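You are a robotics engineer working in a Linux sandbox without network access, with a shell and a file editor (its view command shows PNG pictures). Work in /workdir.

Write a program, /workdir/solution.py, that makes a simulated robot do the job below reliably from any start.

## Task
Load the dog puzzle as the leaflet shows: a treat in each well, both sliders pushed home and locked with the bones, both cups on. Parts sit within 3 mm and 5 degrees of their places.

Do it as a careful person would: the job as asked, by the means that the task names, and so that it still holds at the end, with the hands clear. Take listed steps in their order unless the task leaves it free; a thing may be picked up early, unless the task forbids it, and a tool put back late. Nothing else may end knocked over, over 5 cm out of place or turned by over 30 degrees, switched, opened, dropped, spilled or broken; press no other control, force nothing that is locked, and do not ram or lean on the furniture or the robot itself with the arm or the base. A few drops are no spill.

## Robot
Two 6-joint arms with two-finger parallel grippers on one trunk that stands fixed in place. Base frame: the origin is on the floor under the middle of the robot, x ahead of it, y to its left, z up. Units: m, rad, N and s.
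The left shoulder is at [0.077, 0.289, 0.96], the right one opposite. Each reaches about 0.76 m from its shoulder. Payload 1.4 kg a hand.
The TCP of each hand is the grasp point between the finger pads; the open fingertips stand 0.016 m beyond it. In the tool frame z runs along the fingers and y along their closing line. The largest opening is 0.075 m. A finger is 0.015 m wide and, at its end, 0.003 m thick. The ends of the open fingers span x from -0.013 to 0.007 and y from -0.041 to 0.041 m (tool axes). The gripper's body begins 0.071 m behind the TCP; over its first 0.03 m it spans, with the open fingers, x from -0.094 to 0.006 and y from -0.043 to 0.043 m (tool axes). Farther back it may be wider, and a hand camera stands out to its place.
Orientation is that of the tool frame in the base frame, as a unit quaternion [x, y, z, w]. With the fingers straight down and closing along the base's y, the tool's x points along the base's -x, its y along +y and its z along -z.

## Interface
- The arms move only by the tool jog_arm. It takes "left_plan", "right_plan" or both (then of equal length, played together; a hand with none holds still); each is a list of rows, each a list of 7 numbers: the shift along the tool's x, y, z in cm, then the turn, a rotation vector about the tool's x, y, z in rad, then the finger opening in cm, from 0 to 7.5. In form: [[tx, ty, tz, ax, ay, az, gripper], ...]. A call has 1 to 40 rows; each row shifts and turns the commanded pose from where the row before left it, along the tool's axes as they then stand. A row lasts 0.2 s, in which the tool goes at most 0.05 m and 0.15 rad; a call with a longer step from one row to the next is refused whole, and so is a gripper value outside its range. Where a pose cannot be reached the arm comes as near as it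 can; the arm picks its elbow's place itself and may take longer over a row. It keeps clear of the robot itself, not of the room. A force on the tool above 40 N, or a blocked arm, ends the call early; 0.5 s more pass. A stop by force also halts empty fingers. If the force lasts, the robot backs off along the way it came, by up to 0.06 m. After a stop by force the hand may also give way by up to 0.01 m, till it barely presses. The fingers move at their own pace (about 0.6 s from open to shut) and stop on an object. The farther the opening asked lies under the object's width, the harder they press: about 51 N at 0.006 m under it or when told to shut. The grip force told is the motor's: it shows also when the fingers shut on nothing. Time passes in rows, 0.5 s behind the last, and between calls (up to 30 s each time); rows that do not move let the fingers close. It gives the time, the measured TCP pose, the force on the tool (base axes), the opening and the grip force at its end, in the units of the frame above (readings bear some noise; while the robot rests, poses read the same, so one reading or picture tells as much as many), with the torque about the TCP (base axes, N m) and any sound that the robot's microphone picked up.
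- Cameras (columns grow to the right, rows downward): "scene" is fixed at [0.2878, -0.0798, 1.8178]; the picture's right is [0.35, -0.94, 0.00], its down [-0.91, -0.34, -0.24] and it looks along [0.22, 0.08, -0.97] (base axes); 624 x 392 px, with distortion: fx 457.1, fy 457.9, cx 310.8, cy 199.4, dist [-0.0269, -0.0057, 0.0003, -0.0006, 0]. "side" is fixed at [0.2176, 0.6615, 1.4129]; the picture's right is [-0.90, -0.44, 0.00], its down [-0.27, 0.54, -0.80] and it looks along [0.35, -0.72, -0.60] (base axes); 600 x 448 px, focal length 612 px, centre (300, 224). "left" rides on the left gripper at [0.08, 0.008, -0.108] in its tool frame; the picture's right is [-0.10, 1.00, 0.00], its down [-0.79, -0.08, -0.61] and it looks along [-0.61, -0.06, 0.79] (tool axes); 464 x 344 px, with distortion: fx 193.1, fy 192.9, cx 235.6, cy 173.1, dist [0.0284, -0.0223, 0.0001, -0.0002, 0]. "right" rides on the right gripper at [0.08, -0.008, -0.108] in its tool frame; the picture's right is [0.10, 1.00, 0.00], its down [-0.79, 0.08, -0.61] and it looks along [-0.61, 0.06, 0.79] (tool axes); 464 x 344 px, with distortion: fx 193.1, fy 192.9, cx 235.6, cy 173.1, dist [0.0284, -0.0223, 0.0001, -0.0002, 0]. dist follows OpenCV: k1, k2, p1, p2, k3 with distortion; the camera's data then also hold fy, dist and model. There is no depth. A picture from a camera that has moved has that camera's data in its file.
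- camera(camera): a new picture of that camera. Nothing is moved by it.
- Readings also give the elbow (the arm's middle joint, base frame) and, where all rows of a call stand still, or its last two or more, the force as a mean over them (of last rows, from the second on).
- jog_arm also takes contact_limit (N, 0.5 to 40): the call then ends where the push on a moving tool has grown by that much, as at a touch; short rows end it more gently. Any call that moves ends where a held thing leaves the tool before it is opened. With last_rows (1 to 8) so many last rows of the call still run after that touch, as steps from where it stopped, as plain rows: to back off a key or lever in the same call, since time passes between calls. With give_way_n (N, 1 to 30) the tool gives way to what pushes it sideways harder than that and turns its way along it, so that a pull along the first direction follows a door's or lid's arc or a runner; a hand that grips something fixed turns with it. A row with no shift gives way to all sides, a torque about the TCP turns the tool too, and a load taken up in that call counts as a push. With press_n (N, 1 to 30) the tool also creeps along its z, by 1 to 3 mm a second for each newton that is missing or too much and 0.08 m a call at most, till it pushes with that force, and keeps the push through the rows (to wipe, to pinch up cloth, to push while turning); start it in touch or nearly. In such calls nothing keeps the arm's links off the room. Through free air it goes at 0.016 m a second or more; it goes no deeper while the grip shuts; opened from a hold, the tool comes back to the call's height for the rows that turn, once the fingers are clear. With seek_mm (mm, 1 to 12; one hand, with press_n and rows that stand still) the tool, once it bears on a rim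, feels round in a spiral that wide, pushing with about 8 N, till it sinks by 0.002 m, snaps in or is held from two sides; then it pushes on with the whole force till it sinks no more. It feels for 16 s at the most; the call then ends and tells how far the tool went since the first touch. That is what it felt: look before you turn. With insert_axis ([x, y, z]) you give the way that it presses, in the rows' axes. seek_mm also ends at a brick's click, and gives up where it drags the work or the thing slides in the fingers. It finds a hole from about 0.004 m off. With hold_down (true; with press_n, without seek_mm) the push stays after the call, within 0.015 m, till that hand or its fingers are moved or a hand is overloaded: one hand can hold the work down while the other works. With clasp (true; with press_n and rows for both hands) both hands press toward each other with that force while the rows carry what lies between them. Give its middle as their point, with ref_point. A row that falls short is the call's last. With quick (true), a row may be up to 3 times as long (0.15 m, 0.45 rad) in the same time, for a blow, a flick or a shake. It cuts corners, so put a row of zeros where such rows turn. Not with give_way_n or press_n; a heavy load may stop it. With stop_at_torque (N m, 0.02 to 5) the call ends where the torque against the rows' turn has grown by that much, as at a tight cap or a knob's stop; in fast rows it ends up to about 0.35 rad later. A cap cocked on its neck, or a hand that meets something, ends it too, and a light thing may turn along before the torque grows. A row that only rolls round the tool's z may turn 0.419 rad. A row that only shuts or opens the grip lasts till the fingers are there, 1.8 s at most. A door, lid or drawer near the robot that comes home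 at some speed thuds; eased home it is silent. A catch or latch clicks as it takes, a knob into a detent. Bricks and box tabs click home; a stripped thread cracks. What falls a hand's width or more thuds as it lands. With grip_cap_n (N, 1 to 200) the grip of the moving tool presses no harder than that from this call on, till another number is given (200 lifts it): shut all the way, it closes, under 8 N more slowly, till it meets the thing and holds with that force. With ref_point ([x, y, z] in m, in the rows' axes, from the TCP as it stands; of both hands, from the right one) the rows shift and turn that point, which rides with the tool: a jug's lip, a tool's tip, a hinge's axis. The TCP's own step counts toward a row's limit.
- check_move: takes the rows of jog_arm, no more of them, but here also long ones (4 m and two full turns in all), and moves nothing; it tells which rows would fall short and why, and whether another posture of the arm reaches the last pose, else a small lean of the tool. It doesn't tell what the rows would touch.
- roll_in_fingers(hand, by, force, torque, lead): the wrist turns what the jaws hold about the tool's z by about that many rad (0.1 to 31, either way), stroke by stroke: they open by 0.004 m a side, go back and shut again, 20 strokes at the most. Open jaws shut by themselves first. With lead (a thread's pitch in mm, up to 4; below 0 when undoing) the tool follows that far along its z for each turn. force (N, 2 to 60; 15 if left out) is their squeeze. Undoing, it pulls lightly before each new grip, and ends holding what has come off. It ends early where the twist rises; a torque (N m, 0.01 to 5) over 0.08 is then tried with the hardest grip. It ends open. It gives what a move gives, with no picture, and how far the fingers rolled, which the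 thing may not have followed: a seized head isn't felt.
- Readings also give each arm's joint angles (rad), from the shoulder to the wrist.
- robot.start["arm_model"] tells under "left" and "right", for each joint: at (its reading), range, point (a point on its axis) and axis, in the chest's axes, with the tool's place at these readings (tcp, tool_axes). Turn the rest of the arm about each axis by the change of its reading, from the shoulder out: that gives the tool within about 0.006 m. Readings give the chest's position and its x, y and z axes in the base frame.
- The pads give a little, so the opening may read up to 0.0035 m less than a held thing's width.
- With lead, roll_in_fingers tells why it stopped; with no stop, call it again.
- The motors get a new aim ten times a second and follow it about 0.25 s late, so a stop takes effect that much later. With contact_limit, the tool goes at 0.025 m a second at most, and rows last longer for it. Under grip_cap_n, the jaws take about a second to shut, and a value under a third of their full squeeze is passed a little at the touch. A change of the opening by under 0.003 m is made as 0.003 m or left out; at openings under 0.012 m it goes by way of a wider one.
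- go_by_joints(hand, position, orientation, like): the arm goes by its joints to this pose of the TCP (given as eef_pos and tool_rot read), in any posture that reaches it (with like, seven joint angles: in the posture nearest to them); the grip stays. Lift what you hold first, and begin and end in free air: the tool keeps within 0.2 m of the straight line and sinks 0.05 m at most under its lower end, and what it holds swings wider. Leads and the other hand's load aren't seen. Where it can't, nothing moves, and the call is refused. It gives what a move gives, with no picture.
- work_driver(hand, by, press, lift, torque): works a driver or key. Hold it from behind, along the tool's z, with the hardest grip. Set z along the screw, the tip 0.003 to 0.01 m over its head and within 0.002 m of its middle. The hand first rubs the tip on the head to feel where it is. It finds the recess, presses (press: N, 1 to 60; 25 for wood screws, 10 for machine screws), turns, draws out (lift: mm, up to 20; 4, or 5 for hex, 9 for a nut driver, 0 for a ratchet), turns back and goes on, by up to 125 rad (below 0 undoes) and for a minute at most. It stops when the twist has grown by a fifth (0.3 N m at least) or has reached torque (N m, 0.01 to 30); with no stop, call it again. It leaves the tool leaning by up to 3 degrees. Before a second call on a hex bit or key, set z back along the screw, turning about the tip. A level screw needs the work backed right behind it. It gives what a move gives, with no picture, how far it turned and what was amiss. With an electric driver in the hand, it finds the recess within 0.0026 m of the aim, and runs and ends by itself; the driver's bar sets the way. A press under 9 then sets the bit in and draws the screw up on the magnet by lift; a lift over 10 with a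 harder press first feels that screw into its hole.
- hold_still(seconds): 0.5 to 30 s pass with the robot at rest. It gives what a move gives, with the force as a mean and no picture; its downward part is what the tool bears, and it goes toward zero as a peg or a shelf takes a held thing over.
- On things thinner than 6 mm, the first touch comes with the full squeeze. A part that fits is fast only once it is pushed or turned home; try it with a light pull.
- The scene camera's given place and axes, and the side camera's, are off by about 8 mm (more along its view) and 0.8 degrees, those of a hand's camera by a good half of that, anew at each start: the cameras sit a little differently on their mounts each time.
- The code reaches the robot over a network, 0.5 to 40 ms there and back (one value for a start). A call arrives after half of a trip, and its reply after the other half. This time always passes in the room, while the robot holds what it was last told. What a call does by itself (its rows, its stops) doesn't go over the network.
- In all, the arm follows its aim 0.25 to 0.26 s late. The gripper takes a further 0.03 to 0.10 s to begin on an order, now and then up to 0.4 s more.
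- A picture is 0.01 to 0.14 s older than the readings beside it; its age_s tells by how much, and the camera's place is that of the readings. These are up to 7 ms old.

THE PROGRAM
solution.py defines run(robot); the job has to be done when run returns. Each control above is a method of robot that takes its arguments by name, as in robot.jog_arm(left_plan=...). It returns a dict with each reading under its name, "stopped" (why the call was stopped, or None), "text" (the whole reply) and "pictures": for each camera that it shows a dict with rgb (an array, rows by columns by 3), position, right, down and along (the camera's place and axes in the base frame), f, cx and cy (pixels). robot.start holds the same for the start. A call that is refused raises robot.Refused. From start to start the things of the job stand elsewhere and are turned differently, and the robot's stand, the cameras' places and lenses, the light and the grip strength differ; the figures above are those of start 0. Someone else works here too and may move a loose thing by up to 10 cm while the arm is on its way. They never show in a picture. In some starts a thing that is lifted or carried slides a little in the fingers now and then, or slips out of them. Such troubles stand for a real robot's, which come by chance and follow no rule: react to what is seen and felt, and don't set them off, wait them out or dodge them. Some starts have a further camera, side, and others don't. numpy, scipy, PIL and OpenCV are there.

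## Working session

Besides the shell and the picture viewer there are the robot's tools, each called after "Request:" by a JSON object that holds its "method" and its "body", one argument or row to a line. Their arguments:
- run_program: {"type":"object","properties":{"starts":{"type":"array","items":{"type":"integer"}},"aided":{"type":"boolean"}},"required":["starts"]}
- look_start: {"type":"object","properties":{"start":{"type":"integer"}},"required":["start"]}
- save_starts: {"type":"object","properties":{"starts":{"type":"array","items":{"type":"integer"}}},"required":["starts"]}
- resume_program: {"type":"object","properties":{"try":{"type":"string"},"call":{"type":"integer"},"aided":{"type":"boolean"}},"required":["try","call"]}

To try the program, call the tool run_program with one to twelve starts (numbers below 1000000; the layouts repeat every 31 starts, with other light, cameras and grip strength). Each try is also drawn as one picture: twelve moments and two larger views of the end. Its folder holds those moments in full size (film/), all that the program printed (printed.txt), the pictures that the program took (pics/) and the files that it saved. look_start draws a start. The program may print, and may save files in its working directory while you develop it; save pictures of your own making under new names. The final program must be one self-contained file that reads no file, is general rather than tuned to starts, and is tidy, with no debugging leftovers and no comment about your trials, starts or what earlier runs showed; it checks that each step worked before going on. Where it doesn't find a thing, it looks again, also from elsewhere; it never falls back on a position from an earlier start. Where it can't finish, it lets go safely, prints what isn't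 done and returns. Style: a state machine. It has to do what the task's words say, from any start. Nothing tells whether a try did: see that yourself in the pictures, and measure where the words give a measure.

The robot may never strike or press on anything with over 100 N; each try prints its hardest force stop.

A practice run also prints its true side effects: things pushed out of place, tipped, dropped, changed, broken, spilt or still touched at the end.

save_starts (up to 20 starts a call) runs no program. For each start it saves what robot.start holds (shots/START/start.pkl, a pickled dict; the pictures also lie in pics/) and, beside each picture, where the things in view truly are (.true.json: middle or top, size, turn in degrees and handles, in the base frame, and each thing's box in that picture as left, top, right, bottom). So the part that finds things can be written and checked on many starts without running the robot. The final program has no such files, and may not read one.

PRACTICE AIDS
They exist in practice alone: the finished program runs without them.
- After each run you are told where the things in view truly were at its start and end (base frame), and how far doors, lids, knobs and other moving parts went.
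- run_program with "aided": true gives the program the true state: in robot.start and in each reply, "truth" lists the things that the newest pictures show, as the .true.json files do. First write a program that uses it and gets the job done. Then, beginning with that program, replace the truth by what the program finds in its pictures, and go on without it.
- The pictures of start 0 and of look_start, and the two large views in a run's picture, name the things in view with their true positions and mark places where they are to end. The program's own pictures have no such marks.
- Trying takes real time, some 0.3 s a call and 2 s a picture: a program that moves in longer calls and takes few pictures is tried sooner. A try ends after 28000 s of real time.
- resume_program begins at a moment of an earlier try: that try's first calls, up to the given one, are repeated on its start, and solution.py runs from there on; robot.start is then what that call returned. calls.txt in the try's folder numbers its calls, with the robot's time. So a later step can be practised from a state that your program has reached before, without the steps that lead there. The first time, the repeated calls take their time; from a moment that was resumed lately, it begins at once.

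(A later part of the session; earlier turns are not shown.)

View /workdir/v/scene0.png

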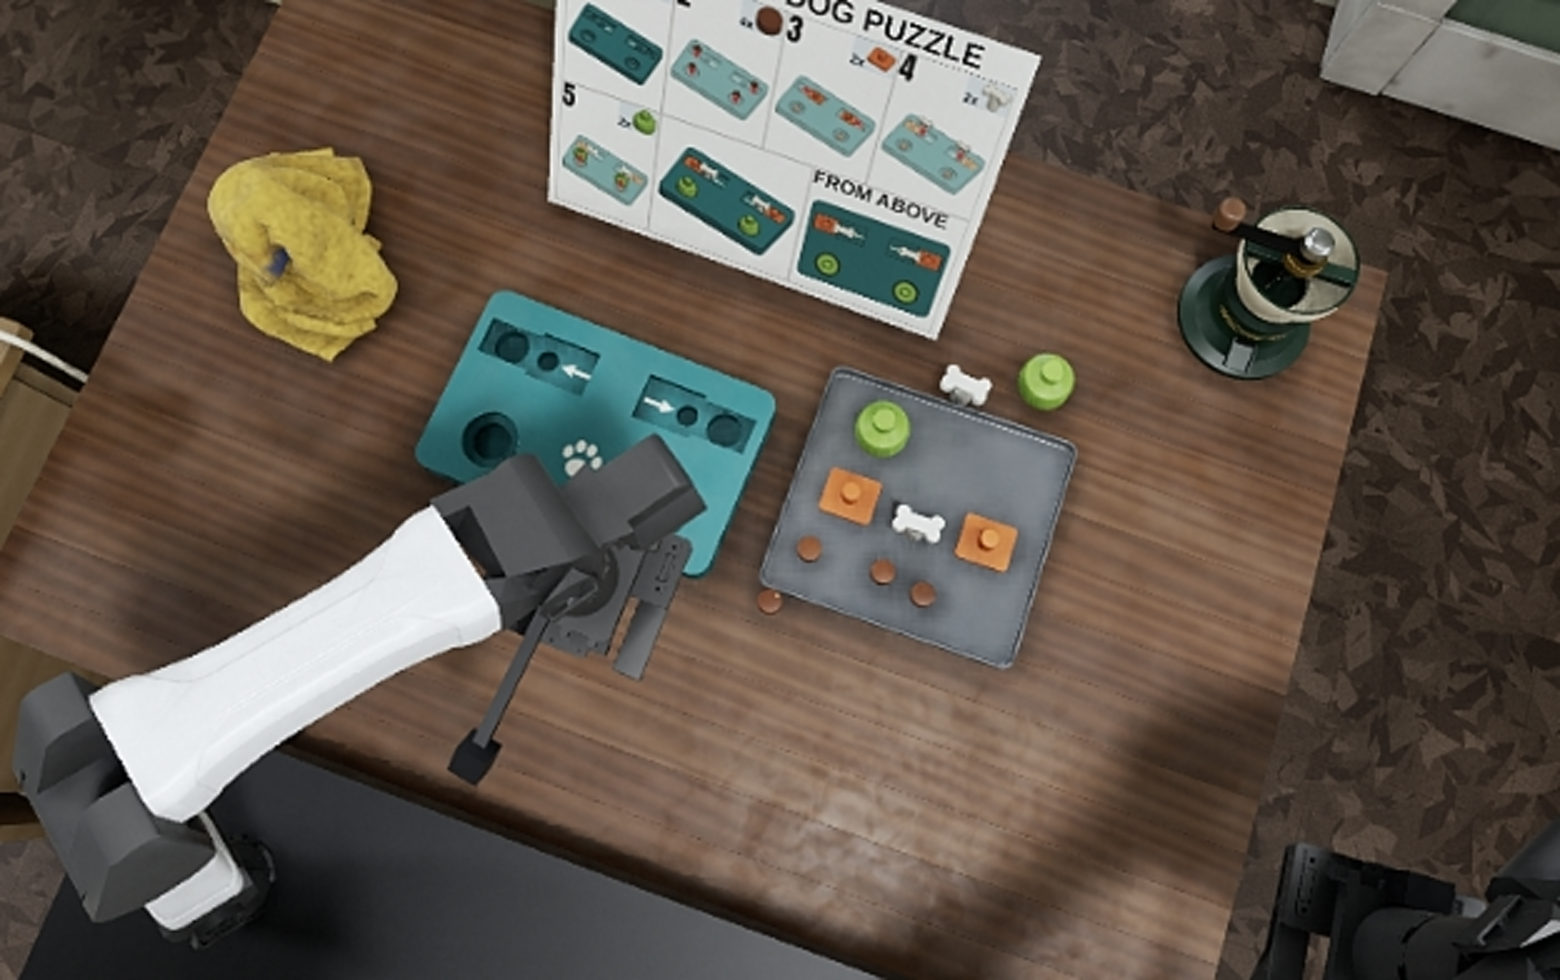

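View /workdir/v/side0.png

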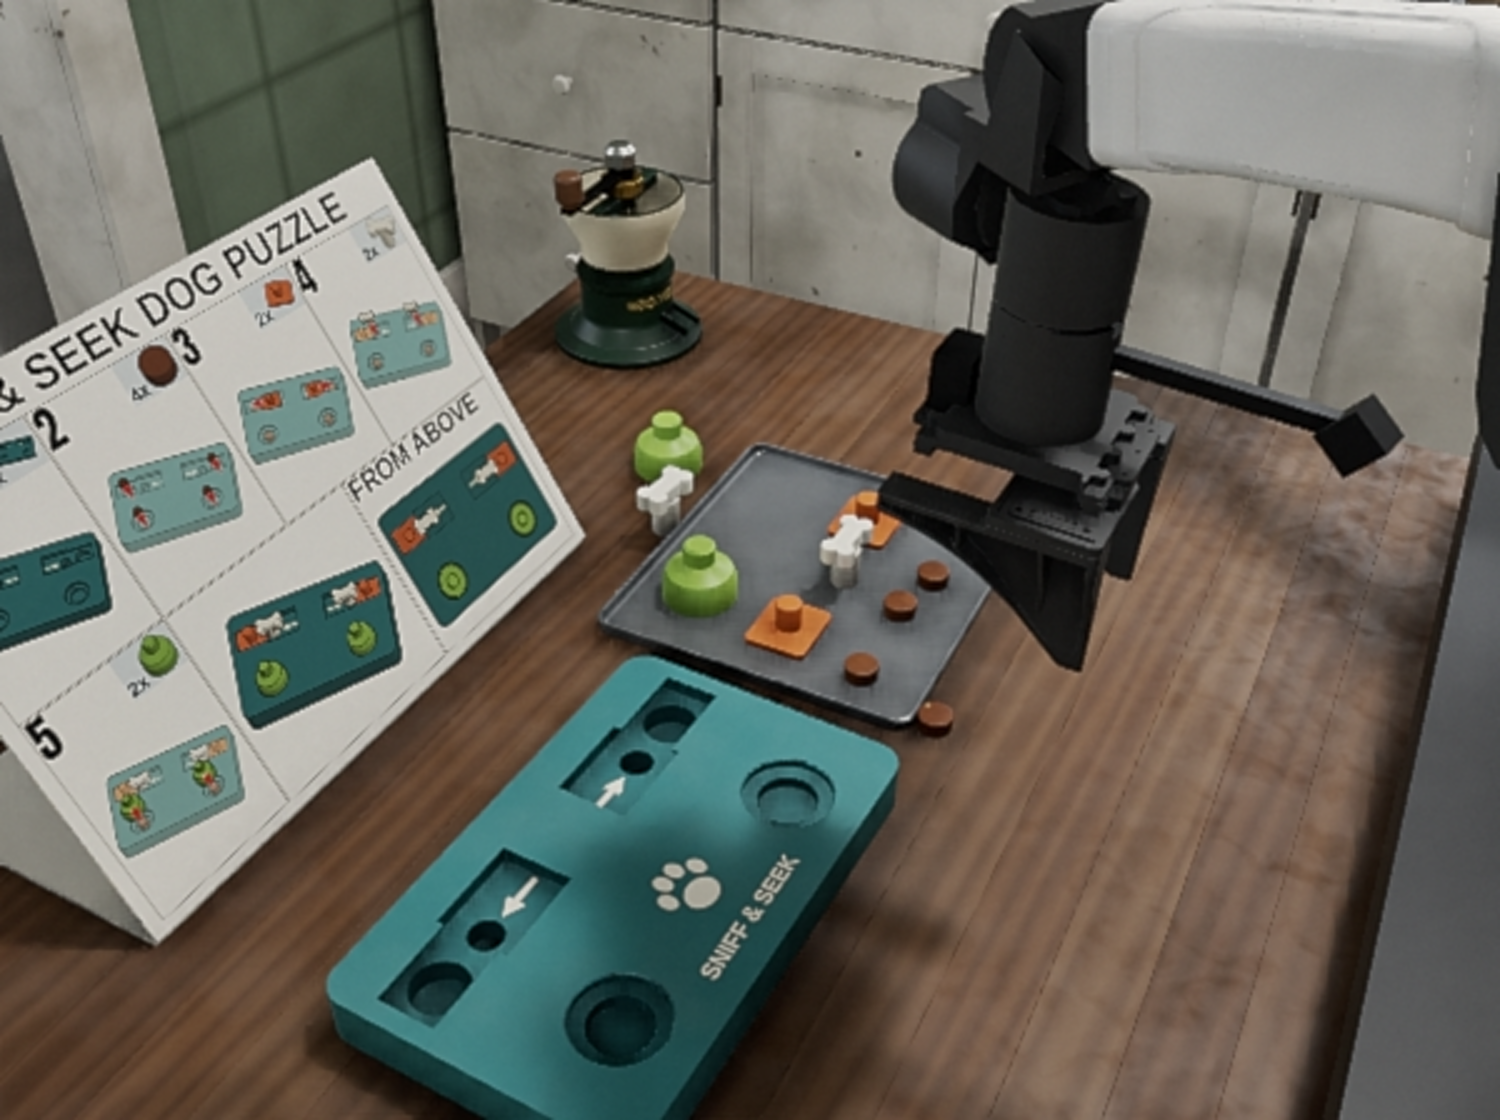

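View /workdir/v/scene_m0.png

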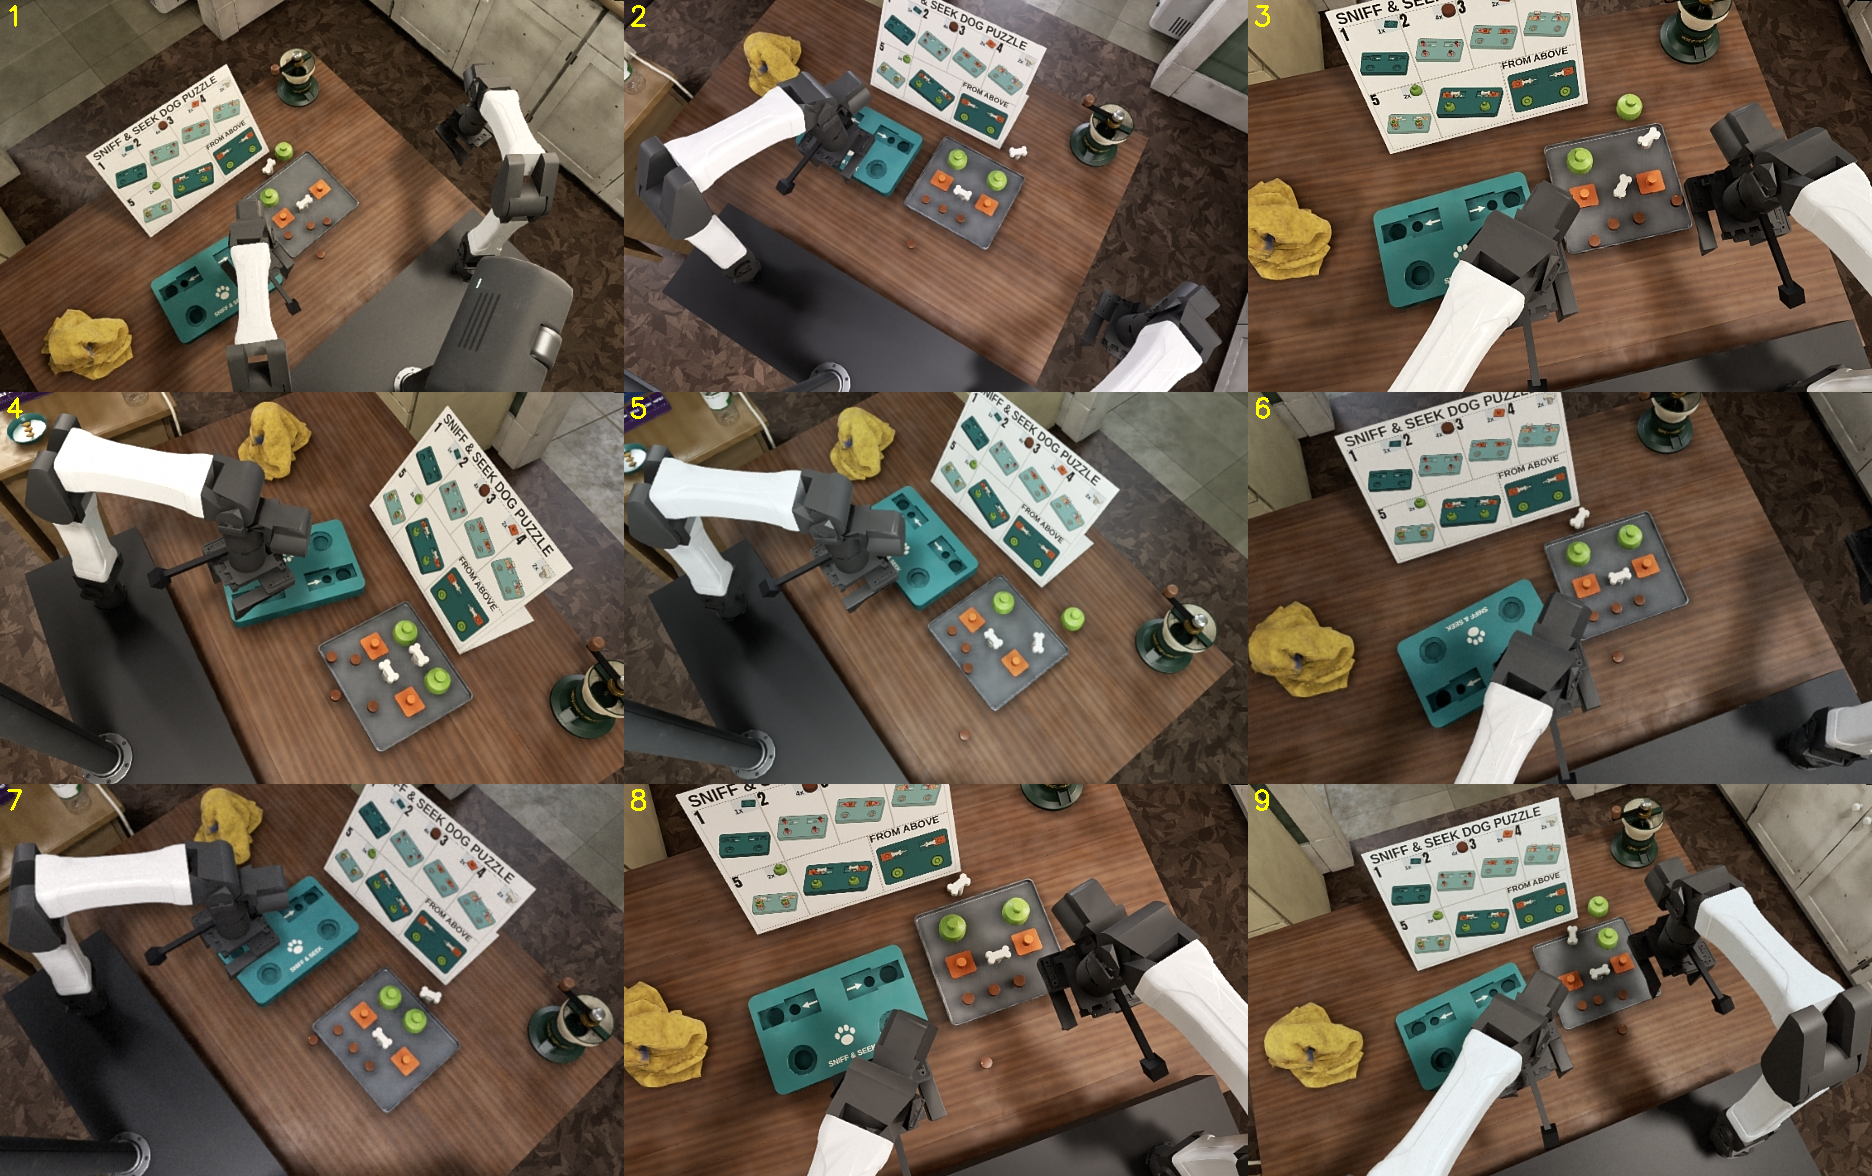

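```bash
cd /workdir; cat > tab.py <<'E'
import json,pickle,glob,numpy as np
def truth(i):
    out=[]
    for c in ['scene','side','left','right']:
        try: t=json.load(open(f'shots/{i}/pics/000_{c}.true.json'))['things']
        except: continue
        for x in t:
            if not any(x['name']==y['name'] and x['centre']==y['centre'] for y in out): out.append(x)
    return out
if __name__=='__main__':
  for i in range(31):
    t=truth(i); d=pickle.load(open(f'shots/{i}/start.pkl','rb'))
    s=f'{i} '
    for n,a in [('dog puzzle board','B'),('puzzle parts tray','T')]:
        for x in t:
            if x['name']==n: s+=f"{a}{x['centre']} {x['yaw']:.0f} {x['size'] if a=='B' else ''} "
    s+=f"L{d['left_eef_pos']} R{d['right_eef_pos']} {d['chest position'][2]} cam{d['pictures']['scene']['position'].round(2)} f{d['pictures']['scene']['f']} {d['pictures']['left']['f']} {d['pictures']['left']['rgb'].shape}"
    print(s)
    s='    '
    for n,a in [('liver treat','t'),('puzzle slider','s'),('locking bone','b'),('puzzle cup','c')]:
        for x in t:
            if x['name']==n: s+=f"{a}({x['centre'][0]:.2f},{x['centre'][1]:.2f}"+(f",{x['yaw']:.0f}" if a in 'sb' else '')+(f" TILT{x['tilt']}" if x['tilt'] else '')+') '
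    print(s, set(x['name'] for x in t)-{'dog puzzle board','puzzle parts tray','liver treat','puzzle slider','locking bone','puzzle cup'})
E
python3 tab.py
```

```text
0 B[0.526, 0.186, 0.757] -93 [0.296, 0.188, 0.034] T[0.555, -0.13, 0.746] -90  L[0.321, 0.0911, 0.9687] R[0.254, -0.4716, 1.0223] 0.9601 cam[ 0.29 -0.08  1.82] f457.1 193.1 (344, 464, 3)
    t(0.49,-0.04) t(0.49,-0.11) t(0.48,-0.16) t(0.43,-0.02) s(0.55,-0.06,-90) s(0.55,-0.20,-90) b(0.54,-0.13,-90) b(0.68,-0.13,-96) c(0.62,-0.07) c(0.72,-0.21)  set()
1 B[0.467, 0.189, 0.757] -98 [0.296, 0.188, 0.034] T[0.505, -0.13, 0.746] -90  L[0.3186, 0.1064, 0.9679] R[0.255, -0.4749, 0.9669] 0.9599 cam[0.06 0.22 2.09] f514.9 193.1 (344, 464, 3)
    t(0.45,-0.04) t(0.43,-0.10) t(0.41,-0.15) t(0.35,-0.07) s(0.50,-0.06,-90) s(0.50,-0.20,-90) b(0.49,-0.13,-90) b(0.64,-0.13,115) c(0.57,-0.07) c(0.66,-0.20)  set()
2 B[0.481, 0.286, 0.757] -90 [0.296, 0.188, 0.034] T[0.505, -0.03, 0.746] -90  L[0.3293, 0.2174, 0.9676] R[0.2774, -0.4367, 0.9657] 0.9601 cam[ 0.17 -0.13  1.8 ] f412.5 193.1 (344, 464, 3)
    t(0.43,0.05) t(0.43,-0.00) t(0.43,-0.06) t(0.31,0.02) s(0.50,0.04,-90) s(0.50,-0.10,-90) b(0.49,-0.03,-90) b(0.66,-0.10,126) c(0.57,0.03) c(0.57,-0.09)  {'dog puzzle leaflet'}
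3 B[0.464, 0.188, 0.757] -86 [0.296, 0.188, 0.034] T[0.505, -0.13, 0.746] -90  L[0.264, 0.0734, 0.9974] R[0.314, -0.2329, 0.9685] 0.96 cam[0.22 0.05 1.71] f508.2 193.1 (344, 464, 3)
    t(0.41,-0.06) t(0.43,-0.10) t(0.43,-0.16) t(0.45,-0.24) s(0.50,-0.06,-90) s(0.50,-0.20,-90) b(0.49,-0.14,-37) b(0.58,-0.21,-64) c(0.57,-0.07) c(0.67,-0.20)  set()
4 B[0.422, 0.229, 0.757] 168 [0.296, 0.188, 0.034] T[0.505, -0.08, 0.746] -90  L[0.2535, 0.0985, 1.0182] R[0.2695, -0.4565, 0.9676] 0.9601 cam[ 0.19 -0.29  1.77] f514.9 193.1 (344, 464, 3)
    t(0.41,0.01) t(0.45,-0.02) t(0.43,-0.12) t(0.37,-0.07) s(0.50,-0.01,-90) s(0.50,-0.15,-90) b(0.49,-0.08,-90) b(0.56,-0.08,-90) c(0.57,-0.02) c(0.57,-0.14)  set()
5 B[0.49, 0.235, 0.757] -90 [0.296, 0.188, 0.034] T[0.505, -0.08, 0.746] -90  L[0.2512, 0.1065, 1.0239] R[0.255, -0.469, 0.9671] 0.96 cam[ 0.19 -0.26  1.77] f459.3 193.1 (344, 464, 3)
    t(0.43,-0.00) t(0.43,-0.05) t(0.41,-0.09) t(0.31,-0.20) s(0.49,-0.01,-87) s(0.50,-0.15,-90) b(0.49,-0.08,-90) b(0.56,-0.15,-135) c(0.57,-0.02) c(0.68,-0.15)  set()
6 B[0.433, 0.183, 0.757] 99 [0.296, 0.188, 0.034] T[0.505, -0.13, 0.746] -90  L[0.2509, 0.1024, 1.0173] R[0.2532, -0.4746, 1.0146] 0.9599 cam[0.19 0.1  1.77] f514.9 193.1 (344, 464, 3)
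    t(0.43,-0.05) t(0.43,-0.10) t(0.43,-0.16) t(0.33,-0.07) s(0.50,-0.06,-90) s(0.50,-0.20,-90) b(0.49,-0.13,-90) b(0.64,-0.10,-55) c(0.57,-0.07) c(0.57,-0.19)  set()
7 B[0.481, 0.191, 0.757] 0 [0.296, 0.188, 0.034] T[0.505, -0.13, 0.746] -90  L[0.3044, 0.1423, 0.9986] R[0.2535, -0.4725, 1.0207] 0.9601 cam[ 0.22 -0.21  1.79] f476.1 193.1 (344, 464, 3)
    t(0.43,-0.05) t(0.43,-0.10) t(0.43,-0.16) t(0.37,-0.03) s(0.50,-0.06,-90) s(0.50,-0.20,-90) b(0.49,-0.13,-90) b(0.64,-0.13,-65) c(0.57,-0.07) c(0.58,-0.15)  set()
8 B[0.473, 0.136, 0.757] -88 [0.296, 0.188, 0.034] T[0.505, -0.18, 0.746] -90  L[0.2661, 0.0681, 0.9684] R[0.3192, -0.235, 0.9683] 0.9598 cam[0.31 0.01 1.71] f507.0 193.1 (344, 464, 3)
    t(0.43,-0.10) t(0.43,-0.15) t(0.43,-0.21) t(0.31,-0.09) s(0.50,-0.11,-90) s(0.50,-0.25,-90) b(0.49,-0.18,-90) b(0.64,-0.16,111) c(0.57,-0.12) c(0.56,-0.25)  set()
9 B[0.478, 0.088, 0.757] -84 [0.296, 0.188, 0.034] T[0.505, -0.23, 0.746] -90  L[0.2739, 0.0058, 0.9685] R[0.345, -0.2941, 0.9681] 0.96 cam[0.18 0.01 1.7 ] f424.3 193.1 (344, 464, 3)
    t(0.43,-0.16) t(0.43,-0.20) t(0.42,-0.27) t(0.35,-0.23) s(0.50,-0.16,-90) s(0.50,-0.30,-90) b(0.49,-0.23,-90) b(0.60,-0.21,159) c(0.67,-0.30) c(0.57,-0.29)  set()
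10 B[0.49, 0.285, 0.757] -90 [0.296, 0.188, 0.034] T[0.505, -0.03, 0.746] -90  L[0.3579, 0.2477, 0.9681] R[0.2774, -0.4404, 0.9963] 0.9599 cam[0.18 0.05 1.81] f474.9 193.1 (344, 464, 3)
    t(0.44,0.05) t(0.43,-0.00) t(0.43,-0.06) t(0.32,-0.07) s(0.50,0.04,-90) s(0.50,-0.10,-90) b(0.49,-0.03,-90) b(0.67,-0.07,108) c(0.59,0.04) c(0.57,-0.09)  {'dog puzzle leaflet'}
11 B[0.472, 0.188, 0.757] -87 [0.296, 0.188, 0.034] T[0.505, -0.13, 0.746] -90  L[0.258, 0.0869, 1.0015] R[0.2492, -0.4798, 0.9667] 0.9599 cam[ 0.21 -0.14  1.8 ] f454.3 193.1 (344, 464, 3)
    t(0.41,-0.04) t(0.41,-0.11) t(0.43,-0.16) t(0.30,-0.18) s(0.50,-0.06,-90) s(0.50,-0.20,-90) b(0.53,-0.13,-173) b(0.63,-0.10,-173) c(0.57,-0.07) c(0.66,-0.21)  set()
12 B[0.49, 0.185, 0.757] -90 [0.296, 0.188, 0.034] T[0.505, -0.13, 0.746] -90  L[0.321, 0.0972, 0.9678] R[0.2856, -0.1738, 0.9934] 0.96 cam[0.47 0.12 1.72] f435.0 193.1 (344, 464, 3)
    t(0.43,-0.05) t(0.43,-0.10) t(0.43,-0.16) t(0.41,-0.22) s(0.48,-0.04,95) s(0.50,-0.20,-90) b(0.52,-0.13,-130) b(0.58,-0.20,96) c(0.56,-0.07) c(0.65,-0.15)  set()
13 B[0.48, 0.185, 0.757] -82 [0.296, 0.188, 0.034] T[0.505, -0.13, 0.746] -90  L[0.2576, 0.0876, 1.0158] R[0.2417, -0.4841, 0.9666] 0.9602 cam[ 0.23 -0.23  1.79] f499.9 193.1 (344, 464, 3)
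    t(0.41,-0.05) t(0.43,-0.10) t(0.43,-0.16) t(0.42,-0.21) s(0.50,-0.06,-90) s(0.50,-0.20,-90) b(0.49,-0.13,-90) b(0.67,-0.18,23) c(0.57,-0.07) c(0.57,-0.19)  set()
14 B[0.54, 0.135, 0.757] -90 [0.296, 0.188, 0.034] T[0.555, -0.18, 0.746] -90  L[0.2655, 0.074, 0.9973] R[0.3201, -0.2312, 0.9681] 0.96 cam[0.27 0.09 1.71] f514.9 193.1 (344, 464, 3)
    t(0.46,-0.12) t(0.48,-0.15) t(0.48,-0.21) t(0.40,-0.18) s(0.55,-0.11,-90) s(0.55,-0.25,-90) b(0.54,-0.18,-90) b(0.73,-0.24,75) c(0.62,-0.12) c(0.62,-0.24)  set()
15 B[0.47, 0.083, 0.757] -174 [0.296, 0.188, 0.034] T[0.505, -0.23, 0.746] -90  L[0.2751, 0.0087, 0.9697] R[0.214, -0.51, 0.9683] 0.9601 cam[0.23 0.   1.78] f494.4 193.1 (344, 464, 3)
    t(0.45,-0.14) t(0.43,-0.20) t(0.43,-0.26) t(0.33,-0.21) s(0.51,-0.15,85) s(0.50,-0.30,-90) b(0.49,-0.23,-90) b(0.64,-0.22,-97) c(0.58,-0.16) c(0.57,-0.29)  set()
16 B[0.49, 0.235, 0.757] -90 [0.296, 0.188, 0.034] T[0.505, -0.08, 0.746] -90  L[0.3204, 0.103, 0.9679] R[0.2958, -0.1543, 0.9886] 0.96 cam[0.02 0.14 2.  ] f514.9 193.1 (344, 464, 3)
    t(0.41,-0.02) t(0.43,-0.05) t(0.41,-0.11) t(0.31,-0.17) s(0.47,0.01,-151) s(0.50,-0.15,-90) b(0.49,-0.07,38) b(0.68,-0.14,40) c(0.57,-0.02) c(0.58,-0.12)  set()
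17 B[0.474, 0.285, 0.757] 123 [0.296, 0.188, 0.034] T[0.505, -0.03, 0.746] -90  L[0.303, 0.1389, 0.9694] R[0.3171, -0.1027, 0.9692] 0.96 cam[0.26 0.15 1.74] f514.9 193.1 (344, 464, 3)
    t(0.42,0.03) t(0.43,-0.00) t(0.45,-0.05) t(0.33,-0.07) s(0.50,0.05,82) s(0.50,-0.10,-90) b(0.49,-0.03,-90) b(0.67,-0.06,-120) c(0.57,0.03) c(0.58,-0.12)  set()
18 B[0.484, 0.289, 0.757] -96 [0.296, 0.188, 0.034] T[0.505, -0.03, 0.746] -90  L[0.3068, 0.1319, 1.0051] R[0.3095, -0.1336, 0.9697] 0.96 cam[0.16 0.1  2.05] f514.9 193.1 (344, 464, 3)
    t(0.41,0.04) t(0.43,-0.00) t(0.41,-0.07) t(0.34,-0.08) s(0.50,0.04,-90) s(0.50,-0.10,-90) b(0.49,-0.03,-90) b(0.64,0.01,-44) c(0.67,-0.09) c(0.57,-0.09)  set()
19 B[0.49, 0.185, 0.757] -90 [0.296, 0.188, 0.034] T[0.505, -0.13, 0.746] -90  L[0.2564, 0.0898, 0.9964] R[0.2955, -0.1565, 0.9995] 0.9599 cam[0.74 0.01 1.68] f428.8 193.1 (344, 464, 3)
    t(0.43,-0.05) t(0.43,-0.10) t(0.52,-0.13) t(0.34,-0.18) s(0.50,-0.06,-90) s(0.50,-0.20,-90) b(0.49,-0.13,-90) b(0.67,-0.20,52) c(0.58,-0.06) c(0.57,-0.19)  set()
20 B[0.484, 0.184, 0.757] -77 [0.296, 0.188, 0.034] T[0.555, -0.13, 0.746] -90  L[0.2617, 0.0749, 0.9899] R[0.3491, -0.1889, 0.9709] 0.9599 cam[0.64 0.12 1.73] f409.0 193.1 (344, 464, 3)
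    t(0.48,-0.05) t(0.48,-0.10) t(0.48,-0.16) t(0.48,-0.23) s(0.55,-0.04,-120) s(0.55,-0.20,-90) b(0.54,-0.13,-90) b(0.61,-0.13,-90) c(0.62,-0.07) c(0.72,-0.20)  set()
21 B[0.45, 0.235, 0.757] -107 [0.296, 0.188, 0.034] T[0.505, -0.08, 0.746] -90  L[0.2974, 0.1535, 0.9694] R[0.3064, -0.1315, 0.9689] 0.96 cam[0.28 0.18 1.71] f514.9 193.1 (344, 464, 3)
    t(0.41,-0.01) t(0.43,-0.05) t(0.43,-0.11) t(0.34,-0.12) s(0.49,0.01,151) s(0.50,-0.15,-90) b(0.49,-0.08,-90) b(0.67,-0.11,-64) c(0.58,-0.01) c(0.57,-0.12)  set()
22 B[0.385, 0.187, 0.757] 154 [0.296, 0.188, 0.034] T[0.505, -0.13, 0.746] -90  L[0.3121, 0.1215, 0.9896] R[0.2911, -0.1642, 0.9896] 0.9599 cam[0.48 0.19 1.75] f428.0 193.1 (344, 464, 3)
    t(0.43,-0.05) t(0.45,-0.12) t(0.41,-0.12) t(0.37,-0.24) s(0.50,-0.06,-90) s(0.50,-0.20,-90) b(0.49,-0.13,-90) b(0.66,-0.11,71) c(0.57,-0.07) c(0.59,-0.20)  set()
23 B[0.49, 0.135, 0.757] -90 [0.296, 0.188, 0.034] T[0.505, -0.18, 0.746] -90  L[0.2667, 0.0696, 0.9683] R[0.2215, -0.5038, 1.0005] 0.96 cam[0.2  0.08 1.77] f514.9 193.1 (344, 464, 3)
    t(0.43,-0.10) t(0.41,-0.16) t(0.41,-0.21) t(0.37,-0.27) s(0.49,-0.10,-102) s(0.50,-0.25,-90) b(0.49,-0.18,-90) b(0.67,-0.25,-44) c(0.59,-0.13) c(0.58,-0.21)  set()
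24 B[0.47, 0.179, 0.757] 165 [0.296, 0.188, 0.034] T[0.505, -0.13, 0.746] -90  L[0.323, 0.0923, 0.9692] R[0.2552, -0.4745, 0.9676] 0.9601 cam[0.23 0.07 1.79] f510.8 193.1 (344, 464, 3)
    t(0.44,-0.04) t(0.43,-0.10) t(0.42,-0.17) t(0.37,-0.01) s(0.50,-0.06,-90) s(0.50,-0.20,-90) b(0.49,-0.13,-90) b(0.68,-0.15,12) c(0.57,-0.07) c(0.57,-0.17)  {'dog puzzle leaflet'}
25 B[0.49, 0.185, 0.757] -90 [0.296, 0.188, 0.034] T[0.505, -0.13, 0.746] -90  L[0.3164, 0.1039, 0.9685] R[0.3369, -0.1972, 0.9684] 0.96 cam[0.27 0.14 1.71] f514.9 193.1 (344, 464, 3)
    t(0.41,-0.05) t(0.41,-0.10) t(0.43,-0.16) t(0.31,-0.20) s(0.50,-0.06,-90) s(0.50,-0.20,-90) b(0.49,-0.13,-90) b(0.64,-0.13,53) c(0.57,-0.07) c(0.57,-0.19)  set()
26 B[0.494, 0.083, 0.757] -101 [0.296, 0.188, 0.034] T[0.555, -0.23, 0.746] -90  L[0.2735, 0.0247, 0.9694] R[0.2921, -0.2662, 1.0012] 0.9599 cam[0.09 0.09 2.  ] f514.9 193.1 (344, 464, 3)
    t(0.46,-0.16) t(0.48,-0.20) t(0.48,-0.26) t(0.39,-0.14) s(0.55,-0.16,-90) s(0.55,-0.30,-90) b(0.54,-0.23,-90) b(0.73,-0.28,-55) c(0.62,-0.17) c(0.64,-0.31)  set()
27 B[0.49, 0.135, 0.757] -90 [0.296, 0.188, 0.034] T[0.505, -0.18, 0.746] -90  L[0.2675, 0.0517, 0.9687] R[0.3065, -0.2489, 0.9898] 0.9599 cam[0.23 0.11 1.7 ] f514.9 193.1 (344, 464, 3)
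    t(0.41,-0.11) t(0.43,-0.15) t(0.43,-0.21) t(0.41,-0.28) s(0.50,-0.11,-90) s(0.50,-0.25,-90) b(0.49,-0.18,-90) b(0.56,-0.18,-90) c(0.57,-0.12) c(0.57,-0.24)  set()
28 B[0.432, 0.189, 0.757] -32 [0.296, 0.188, 0.034] T[0.505, -0.13, 0.746] -90  L[0.2589, 0.0943, 1.0129] R[0.2895, -0.1656, 1.0099] 0.96 cam[0.25 0.07 1.72] f432.0 193.1 (344, 464, 3)
    t(0.43,-0.05) t(0.43,-0.10) t(0.43,-0.16) t(0.29,-0.11) s(0.50,-0.06,-90) s(0.50,-0.20,-90) b(0.49,-0.13,-90) b(0.56,-0.13,-90) c(0.57,-0.07) c(0.68,-0.19)  set()
29 B[0.49, 0.185, 0.757] -90 [0.296, 0.188, 0.034] T[0.505, -0.13, 0.746] -90  L[0.2633, 0.08, 1.0127] R[0.2782, -0.1842, 1.0312] 0.9599 cam[0.16 0.02 1.7 ] f497.4 193.1 (344, 464, 3)
    t(0.43,-0.05) t(0.43,-0.10) t(0.43,-0.16) t(0.37,-0.14) s(0.50,-0.06,-90) s(0.50,-0.20,-90) b(0.49,-0.13,-90) b(0.65,-0.18,-168) c(0.57,-0.07) c(0.57,-0.17)  set()
30 B[0.49, 0.085, 0.757] -90 [0.296, 0.188, 0.034] T[0.505, -0.23, 0.746] -90  L[0.2739, 0.0086, 0.969] R[0.3199, -0.2311, 1.0086] 0.9597 cam[0.23 0.02 1.72] f514.9 193.1 (344, 464, 3)
    t(0.43,-0.15) t(0.41,-0.21) t(0.43,-0.26) t(0.36,-0.26) s(0.50,-0.16,-90) s(0.50,-0.30,-90) b(0.51,-0.23,82) b(0.68,-0.29,176) c(0.57,-0.20) c(0.57,-0.29)  set()
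```

Request:
{"method": "look_start", "body": {
  "start": 8
}}

```text
clock: 0.0
left_eef_pos: [0.2661, 0.0681, 0.9684]
left_tool_rot: [0.001, 1.0, -0.002, 0.005]
left_force: [0.1, 0.3, -0.6]
left_moment: [0.01, 0.0, 0.01]
left_opening: 0.0751
left_gripper_force: 0.0
left_joint angles: [0.75, 0.257, 0.0, 1.58, 1.297, 1.576, 0.749]
left_elbow: [0.124, 0.2409, 1.2149]
right_eef_pos: [0.3192, -0.235, 0.9683]
right_tool_rot: [0.001, 1.0, 0.005, 0.007]
right_force: [0.5, 1.0, 0.2]
right_moment: [0.0, -0.02, 0.0]
right_opening: 0.0751
right_gripper_force: 0.0
right_joint angles: [0.206, 0.131, 0.0, 1.731, 1.265, 1.564, 0.208]
right_elbow: [0.113, -0.2889, 1.222]
chest position: [-0.0001, -0.0001, 0.9598]
chest axes: [[1.0, 0.0, 0.0], [0.0, 1.0, 0.0], [0.0, 0.0, 1.0]]
pictures: runs/003_start8/pics/000_scene.png, runs/003_start8/pics/000_right.png, runs/003_start8/pics/000_left.png, runs/003_start8/pics/000_side.png
```

```bash
cd /workdir; ls -la . runs runs/*
```

```text
.:
total 32
drwxr-xr-x  7 agent agent 4096 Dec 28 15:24 .
drwxr-xr-x 22 root  root  4096 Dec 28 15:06 ..
drwxr-xr-x  2 agent agent 4096 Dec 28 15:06 pics
drwxr-xr-x  3 agent agent 4096 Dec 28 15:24 runs
drwxr-xr-x 33 agent agent 4096 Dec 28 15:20 shots
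drwxr-xr-x  3 agent agent 4096 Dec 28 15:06 start0
-rw-r--r--  1 agent agent 1340 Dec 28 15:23 tab.py
drwxr-xr-x  2 agent agent 4096 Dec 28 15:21 v

runs:
total 12
drwxr-xr-x 3 agent agent 4096 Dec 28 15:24 .
drwxr-xr-x 7 agent agent 4096 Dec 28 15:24 ..
drwxr-xr-x 3 agent agent 4096 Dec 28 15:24 003_start8

runs/003_start8:
total 12
drwxr-xr-x 3 agent agent 4096 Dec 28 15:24 .
drwxr-xr-x 3 agent agent 4096 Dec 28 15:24 ..
drwxr-xr-x 2 agent agent 4096 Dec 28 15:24 pics
```

View /workdir/runs/003_start8/pics/000_scene.png

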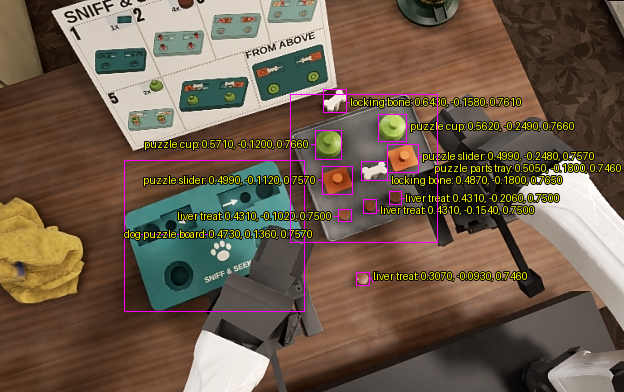

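```bash
cd /workdir; python3 -c "
import cv2
im=cv2.imread('shots/8/pics/000_scene.png')
cv2.imwrite('v/a.png',cv2.resize(im[0:160,50:350],None,fx=5,fy=5,interpolation=cv2.INTER_CUBIC))
"; cat shots/2/pics/*.true.json | tr '{' '\n' | grep leaflet
```

```text
"name": "dog puzzle leaflet", "centre": [0.754, 0.157, 0.873], "size": [0.42, 0.193, 0.265], "yaw": -89.0, "tilt": 0, "foot_top_z": [0.74, 1.005], "box": [136, 208, 308, 365]}]}
"name": "dog puzzle leaflet", "centre": [0.754, 0.157, 0.873], "size": [0.42, 0.193, 0.265], "yaw": -89.0, "tilt": 0, "foot_top_z": [0.74, 1.005], "box": [337, 238, 491, 371]}]}
"name": "dog puzzle leaflet", "centre": [0.754, 0.157, 0.873], "size": [0.42, 0.193, 0.265], "yaw": -89.0, "tilt": 0, "foot_top_z": [0.74, 1.005], "box": [247, -6, 423, 149]}]}
"name": "dog puzzle leaflet", "centre": [0.754, 0.157, 0.873], "size": [0.42, 0.193, 0.265], "yaw": -89.0, "tilt": 0, "foot_top_z": [0.74, 1.005], "box": [438, 107, 589, 393]}]}
```

View /workdir/v/a.png

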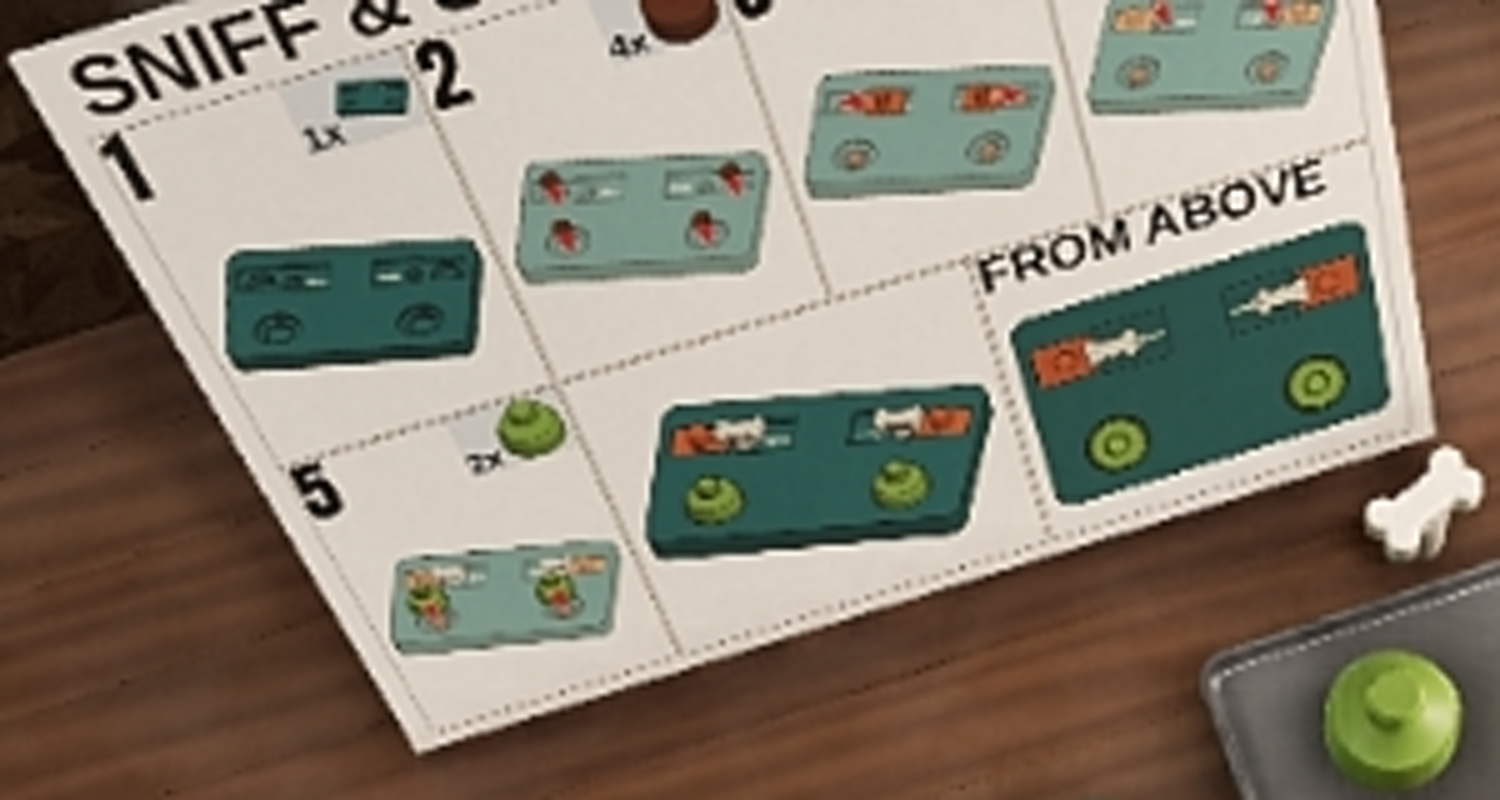

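```bash
mkdir -p /workdir/dev && cd /workdir
cat > dev/xlib.py <<'E'
import numpy as np, cv2, pickle, time
from scipy.spatial.transform import Rotation as Rot
def pose(R,p):
    T=np.eye(4); T[:3,:3]=R; T[:3,3]=p; return T
def rv(v): return Rot.from_rotvec(v).as_matrix()
def logR(R): return Rot.from_matrix(R).as_rotvec()
DOWN=np.diag([-1.,1,-1])
def toolR(yaw,tilt=0): return rv([0,0,yaw])@rv([0,-tilt,0])@DOWN
class X:
    def __init__(s,robot):
        s.r=robot; s.last=robot.start; s.log=[]
        s.cmd={h:s.meas(h) for h in('left','right')}; s.g={'left':7.5,'right':7.5}
        s.rec('start',robot.start)
    def rec(s,tag,o):
        s.log.append((tag,{k:v.copy() for k,v in s.cmd.items()},o))
    def meas(s,h): return pose(Rot.from_quat(s.last[h+'_tool_rot']).as_matrix(),s.last[h+'_eef_pos'])
    def rows(s,h,T,step=0.03,g=None,still=0):
        A=s.cmd[h]; d=T[:3,3]-A[:3,3]; w=logR(A[:3,:3].T@T[:3,:3])
        n=max(1,int(np.ceil(max(np.linalg.norm(d)/step,np.linalg.norm(w)/0.12))))
        if g is not None: s.g[h]=g
        out=[];R=A[:3,:3]
        for i in range(n):
            out.append([*(R.T@d/n*100),*(w/n),s.g[h]]); R=R@rv(w/n)
        out+=[[0,0,0,0,0,0,s.g[h]]]*still
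        s.cmd[h]=T.copy()
        return [[float(x) for x in r] for r in out]
    def move(s,h,T,step=0.03,g=None,still=0,tag='',**kw):
        rows=s.rows(h,T,step,g,still)
        for i in range(0,len(rows),40):
            s.last=s.r.jog_arm(**{h+'_plan':rows[i:i+40]},**kw)
        s.rec('move '+h+' '+tag,s.last); s.show(h,tag)
    def show(s,h,tag=''):
        M=s.meas(h);C=s.cmd[h]
        print(f"{s.last['clock']:.1f}",h,tag,'cmd',C[:3,3].round(4),'err mm',((M[:3,3]-C[:3,3])*1000).round(1),'deg',np.degrees(logR(M[:3,:3]@C[:3,:3].T)).round(1),'F',s.last[h+'_force'],'op',s.last[h+'_opening'],s.last[h+'_gripper_force'],s.last['stopped'],list(s.last.get('pictures',{})))
    def pic(s,c,tag=''):
        o=s.r.camera(camera=c); s.rec('pic '+c+' '+tag,o); return o
    def save(s): pickle.dump(s.log,open('log.pkl','wb'))
E
cat > dev/e1.py <<'E'
def run(robot):
    x=X(robot)
    try:
        h='left'
        for i in range(3): x.move(h,x.cmd[h],tag='zero')
        print(x.last['text']); print(x.last.keys())
        x.move('left',pose(toolR(0.6),[0.28,0.45,0.95]))
        x.move('right',pose(toolR(-0.6),[0.28,-0.45,0.95]))
        o=x.pic('scene'); print(o['text'],o.keys()); x.pic('side')
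        x.move(h,pose(toolR(0),[0.30,0.2,0.80]))
        for g in (7.5,5,3,1.5,0):
            x.move(h,x.cmd[h],g=g); x.pic(h,'fingers')
        for p,yaw,tilt in [((0.47,0.136,0.92),0,0),((0.50,0.136,0.86),0,0),((0.52,0.136,0.82),0,0.2),((0.52,0.21,0.81),0,0.0),((0.52,0.06,0.81),-0.4,0.2),((0.43,0.22,0.81),0,0),((0.43,0.05,0.81),-0.5,0),
             ((0.50,0.05,0.82),-1.57,0.1),((0.50,0.21,0.82),1.3,0),((0.47,0.136,0.88),-0.8,-0.3),((0.43,0.136,0.88),0,-0.3),((0.50,0.136,0.83),-0.3,0.5),((0.58,0.136,0.88),-0.3,0.6)]:
            x.move(h,pose(toolR(yaw,tilt),p),g=7.5); x.pic(h,'board')
        x.move(h,pose(toolR(0,0),(0.47,0.136,0.83)))
        for ax in range(3):
            for d in [1]*8+[-1]*8:
                T=x.cmd[h].copy(); T[ax,3]+=d*0.001; x.move(h,T,tag='small')
        x.move('left',pose(toolR(0.6),[0.28,0.45,0.95]))
        h='right'
        for p,yaw,tilt in [((0.47,-0.18,0.88),0,0),((0.431,-0.154,0.80),0,0),((0.499,-0.112,0.81),0,0),((0.487,-0.18,0.815),0,0),((0.487,-0.18,0.815),1.2,0),((0.562,-0.249,0.82),0,0.2),((0.643,-0.158,0.82),0.25,0.5),((0.43,0.05,0.83),0.7,0.2),((0.5,0.08,0.83),0.7,0.5)]:
            x.move(h,pose(toolR(yaw,tilt),p),g=7.5); x.pic(h,'parts')
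        print(robot.check_move(right_plan=[[0,0,30,0,0,0,7.5]]))
    finally:
        x.save()
E
cat dev/xlib.py dev/e1.py > solution.py
```

```text
(no output)
```

Request:
{"method": "run_program", "body": {
  "starts": [8],
  "aided": true
}}

```text
start 8: the program ran to its end; ended at 96 s after 113 calls; force stops 0; side effects: none; picture: runs/004_start8/film.png
truly, at the start (base frame, m): dog puzzle board middle [0.473, 0.136, 0.757], turned -88.0 degrees; liver treat middle [0.431, -0.102, 0.75], turned -90.0 degrees; liver treat middle [0.431, -0.154, 0.75], turned -90.0 degrees; liver treat middle [0.431, -0.206, 0.75], turned -90.0 degrees; liver treat middle [0.307, -0.093, 0.746], turned -87.0 degrees; puzzle slider middle [0.499, -0.112, 0.757], turned -90.0 degrees; puzzle cup middle [0.571, -0.12, 0.766], turned -90.0 degrees; locking bone middle [0.487, -0.18, 0.765], turned -90.0 degrees; puzzle slider middle [0.499, -0.248, 0.757], turned -90.0 degrees; puzzle cup middle [0.562, -0.249, 0.766], turned 5.0 degrees; locking bone middle [0.643, -0.158, 0.761], turned 111.0 degrees; puzzle parts tray middle [0.505, -0.18, 0.746], turned -90.0 degrees
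truly, at the end (base frame, m): dog puzzle board middle [0.473, 0.136, 0.757], turned -88.0 degrees; liver treat middle [0.431, -0.102, 0.75], turned -90.0 degrees; liver treat middle [0.431, -0.154, 0.75], turned -90.0 degrees; liver treat middle [0.431, -0.206, 0.75], turned -90.0 degrees; liver treat middle [0.307, -0.093, 0.746], turned -87.0 degrees; puzzle slider middle [0.499, -0.112, 0.757], turned -90.0 degrees; puzzle cup middle [0.571, -0.12, 0.766], turned -90.0 degrees; locking bone middle [0.486, -0.183, 0.765], turned -90.0 degrees; puzzle slider middle [0.499, -0.248, 0.757], turned -90.0 degrees; puzzle cup middle [0.562, -0.249, 0.766], turned 5.0 degrees; locking bone middle [0.643, -0.158, 0.761], turned 111.0 degrees; puzzle parts tray middle [0.505, -0.18, 0.746], turned -90.0 degrees; dog puzzle leaflet middle [0.779, 0.031, 0.873], turned -91.0 degrees; small yellow t-shirt middle [0.562, 0.491, 0.774], its own corners (two of the hem, then the upper outer ends) [[0.562, 0.422, 0.742], [0.562, 0.479, 0.741], [0.656, 0.52, 0.741], [0.48, 0.432, 0.745]], the middle of its top edge [0.567, 0.582, 0.741], 21% lying open
retched; short by 0.234 m and 0.0 rad; no clear posture reaches the last pose from here)', 'right hand would fall short': 'row 1 (row 1: the arm is stretched; short by 0.234 m and 0.0 rad; no clear posture reaches the last pose from here)', 'truth': [{'name': 'dog puzzle board', 'centre': [0.473, 0.136, 0.757], 'size': [0.296, 0.188, 0.034], 'yaw': -88.0, 'tilt': 0, 'foot_top_z': [0.74, 0.774]}, {'name': 'liver treat', 'centre': [0.431, -0.102, 0.75], 'size': [0.023, 0.023, 0.012], 'yaw': -90.0, 'tilt': 0, 'foot_top_z': [0.744, 0.756]}, {'name': 'liver treat', 'centre': [0.431, -0.154, 0.75], 'size': [0.023, 0.023, 0.012], 'yaw': -90.0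, 'tilt': 0, 'foot_top_z': [0.744, 0.756]}, {'name': 'liver treat', 'centre': [0.431, -0.206, 0.75], 'size': [0.023, 0.023, 0.012], 'yaw': -90.0, 'tilt': 0, 'foot_top_z': [0.744, 0.756]}, {'name': 'liver treat', 'centre': [0.307, -0.093, 0.746], 'size': [0.023, 0.023, 0.012], 'yaw': -87.0, 'tilt': 0, 'foot_top_z': [0.74, 0.752]}, {'name': 'puzzle slider', 'centre': [0.499, -0.112, 0.757], 'size': [0.051, 0.044, 0.026], 'yaw': -90.0, 'tilt': 0, 'foot_top_z': [0.744, 0.77]}, {'name': 'puzzle cup', 'centre': [0.571, -0.12, 0.766], 'size': [0.052, 0.052, 0.045], 'yaw': -90.0, 'tilt': 0, 'foot_top_z': [0.744, 0.789]}, {'name': 'locking bone', 'centre': [0.486, -0.183, 0.765], 'size': [0.044, 0.023, 0.042], 'yaw': -90.0, 'tilt': 0, 'foot_top_z': [0.744, 0.786]}, {'name': 'puzzle slider', 'centre': [0.499, -0.248, 0.757], 'size': [0.051, 0.044, 0.026], 'yaw': -90.0, 'tilt': 0, 'foot_top_z': [0.744, 0.77]}, {'name': 'puzzle cup', 'centre': [0.562, -0.249, 0.766], 'size': [0.052, 0.052, 0.045], 'yaw': 5.0, 'tilt': 0, 'foot_top_z': [0.744, 0.789]}, {'name': 'locking bone', 'centre': [0.643, -0.158, 0.761], 'size': [0.044, 0.023, 0.042], 'yaw': 111.0, 'tilt': 0, 'foot_top_z': [0.74, 0.782]}, {'name': 'puzzle parts tray', 'centre': [0.505, -0.18, 0.746], 'size': [0.25, 0.23, 0.012], 'yaw': -90.0, 'tilt': 0, 'foot_top_z': [0.74, 0.752]}, {'name': 'dog puzzle leaflet', 'centre': [0.779, 0.031, 0.873], 'size': [0.42, 0.193, 0.265], 'yaw': -91.0, 'tilt': 0, 'foot_top_z': [0.74, 1.005]}, {'name': 'small yellow t-shirt', 'centre': [0.562, 0.491, 0.774], 'corners': [[0.586, 0.593, 0.742], [0.459, 0.416, 0.746], [0.542, 0.384, 0.753], [0.671, 0.481, 0.749]], 'top_z': 0.86, 'own_corners': [[0.562, 0.422, 0.742], [0.562, 0.479, 0.741], [0.656, 0.52, 0.741], [0.48, 0.432, 0.745]], 'lies_open':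 0.21, 'neck': [0.567, 0.582, 0.741]}], 'pictures': {}}
```

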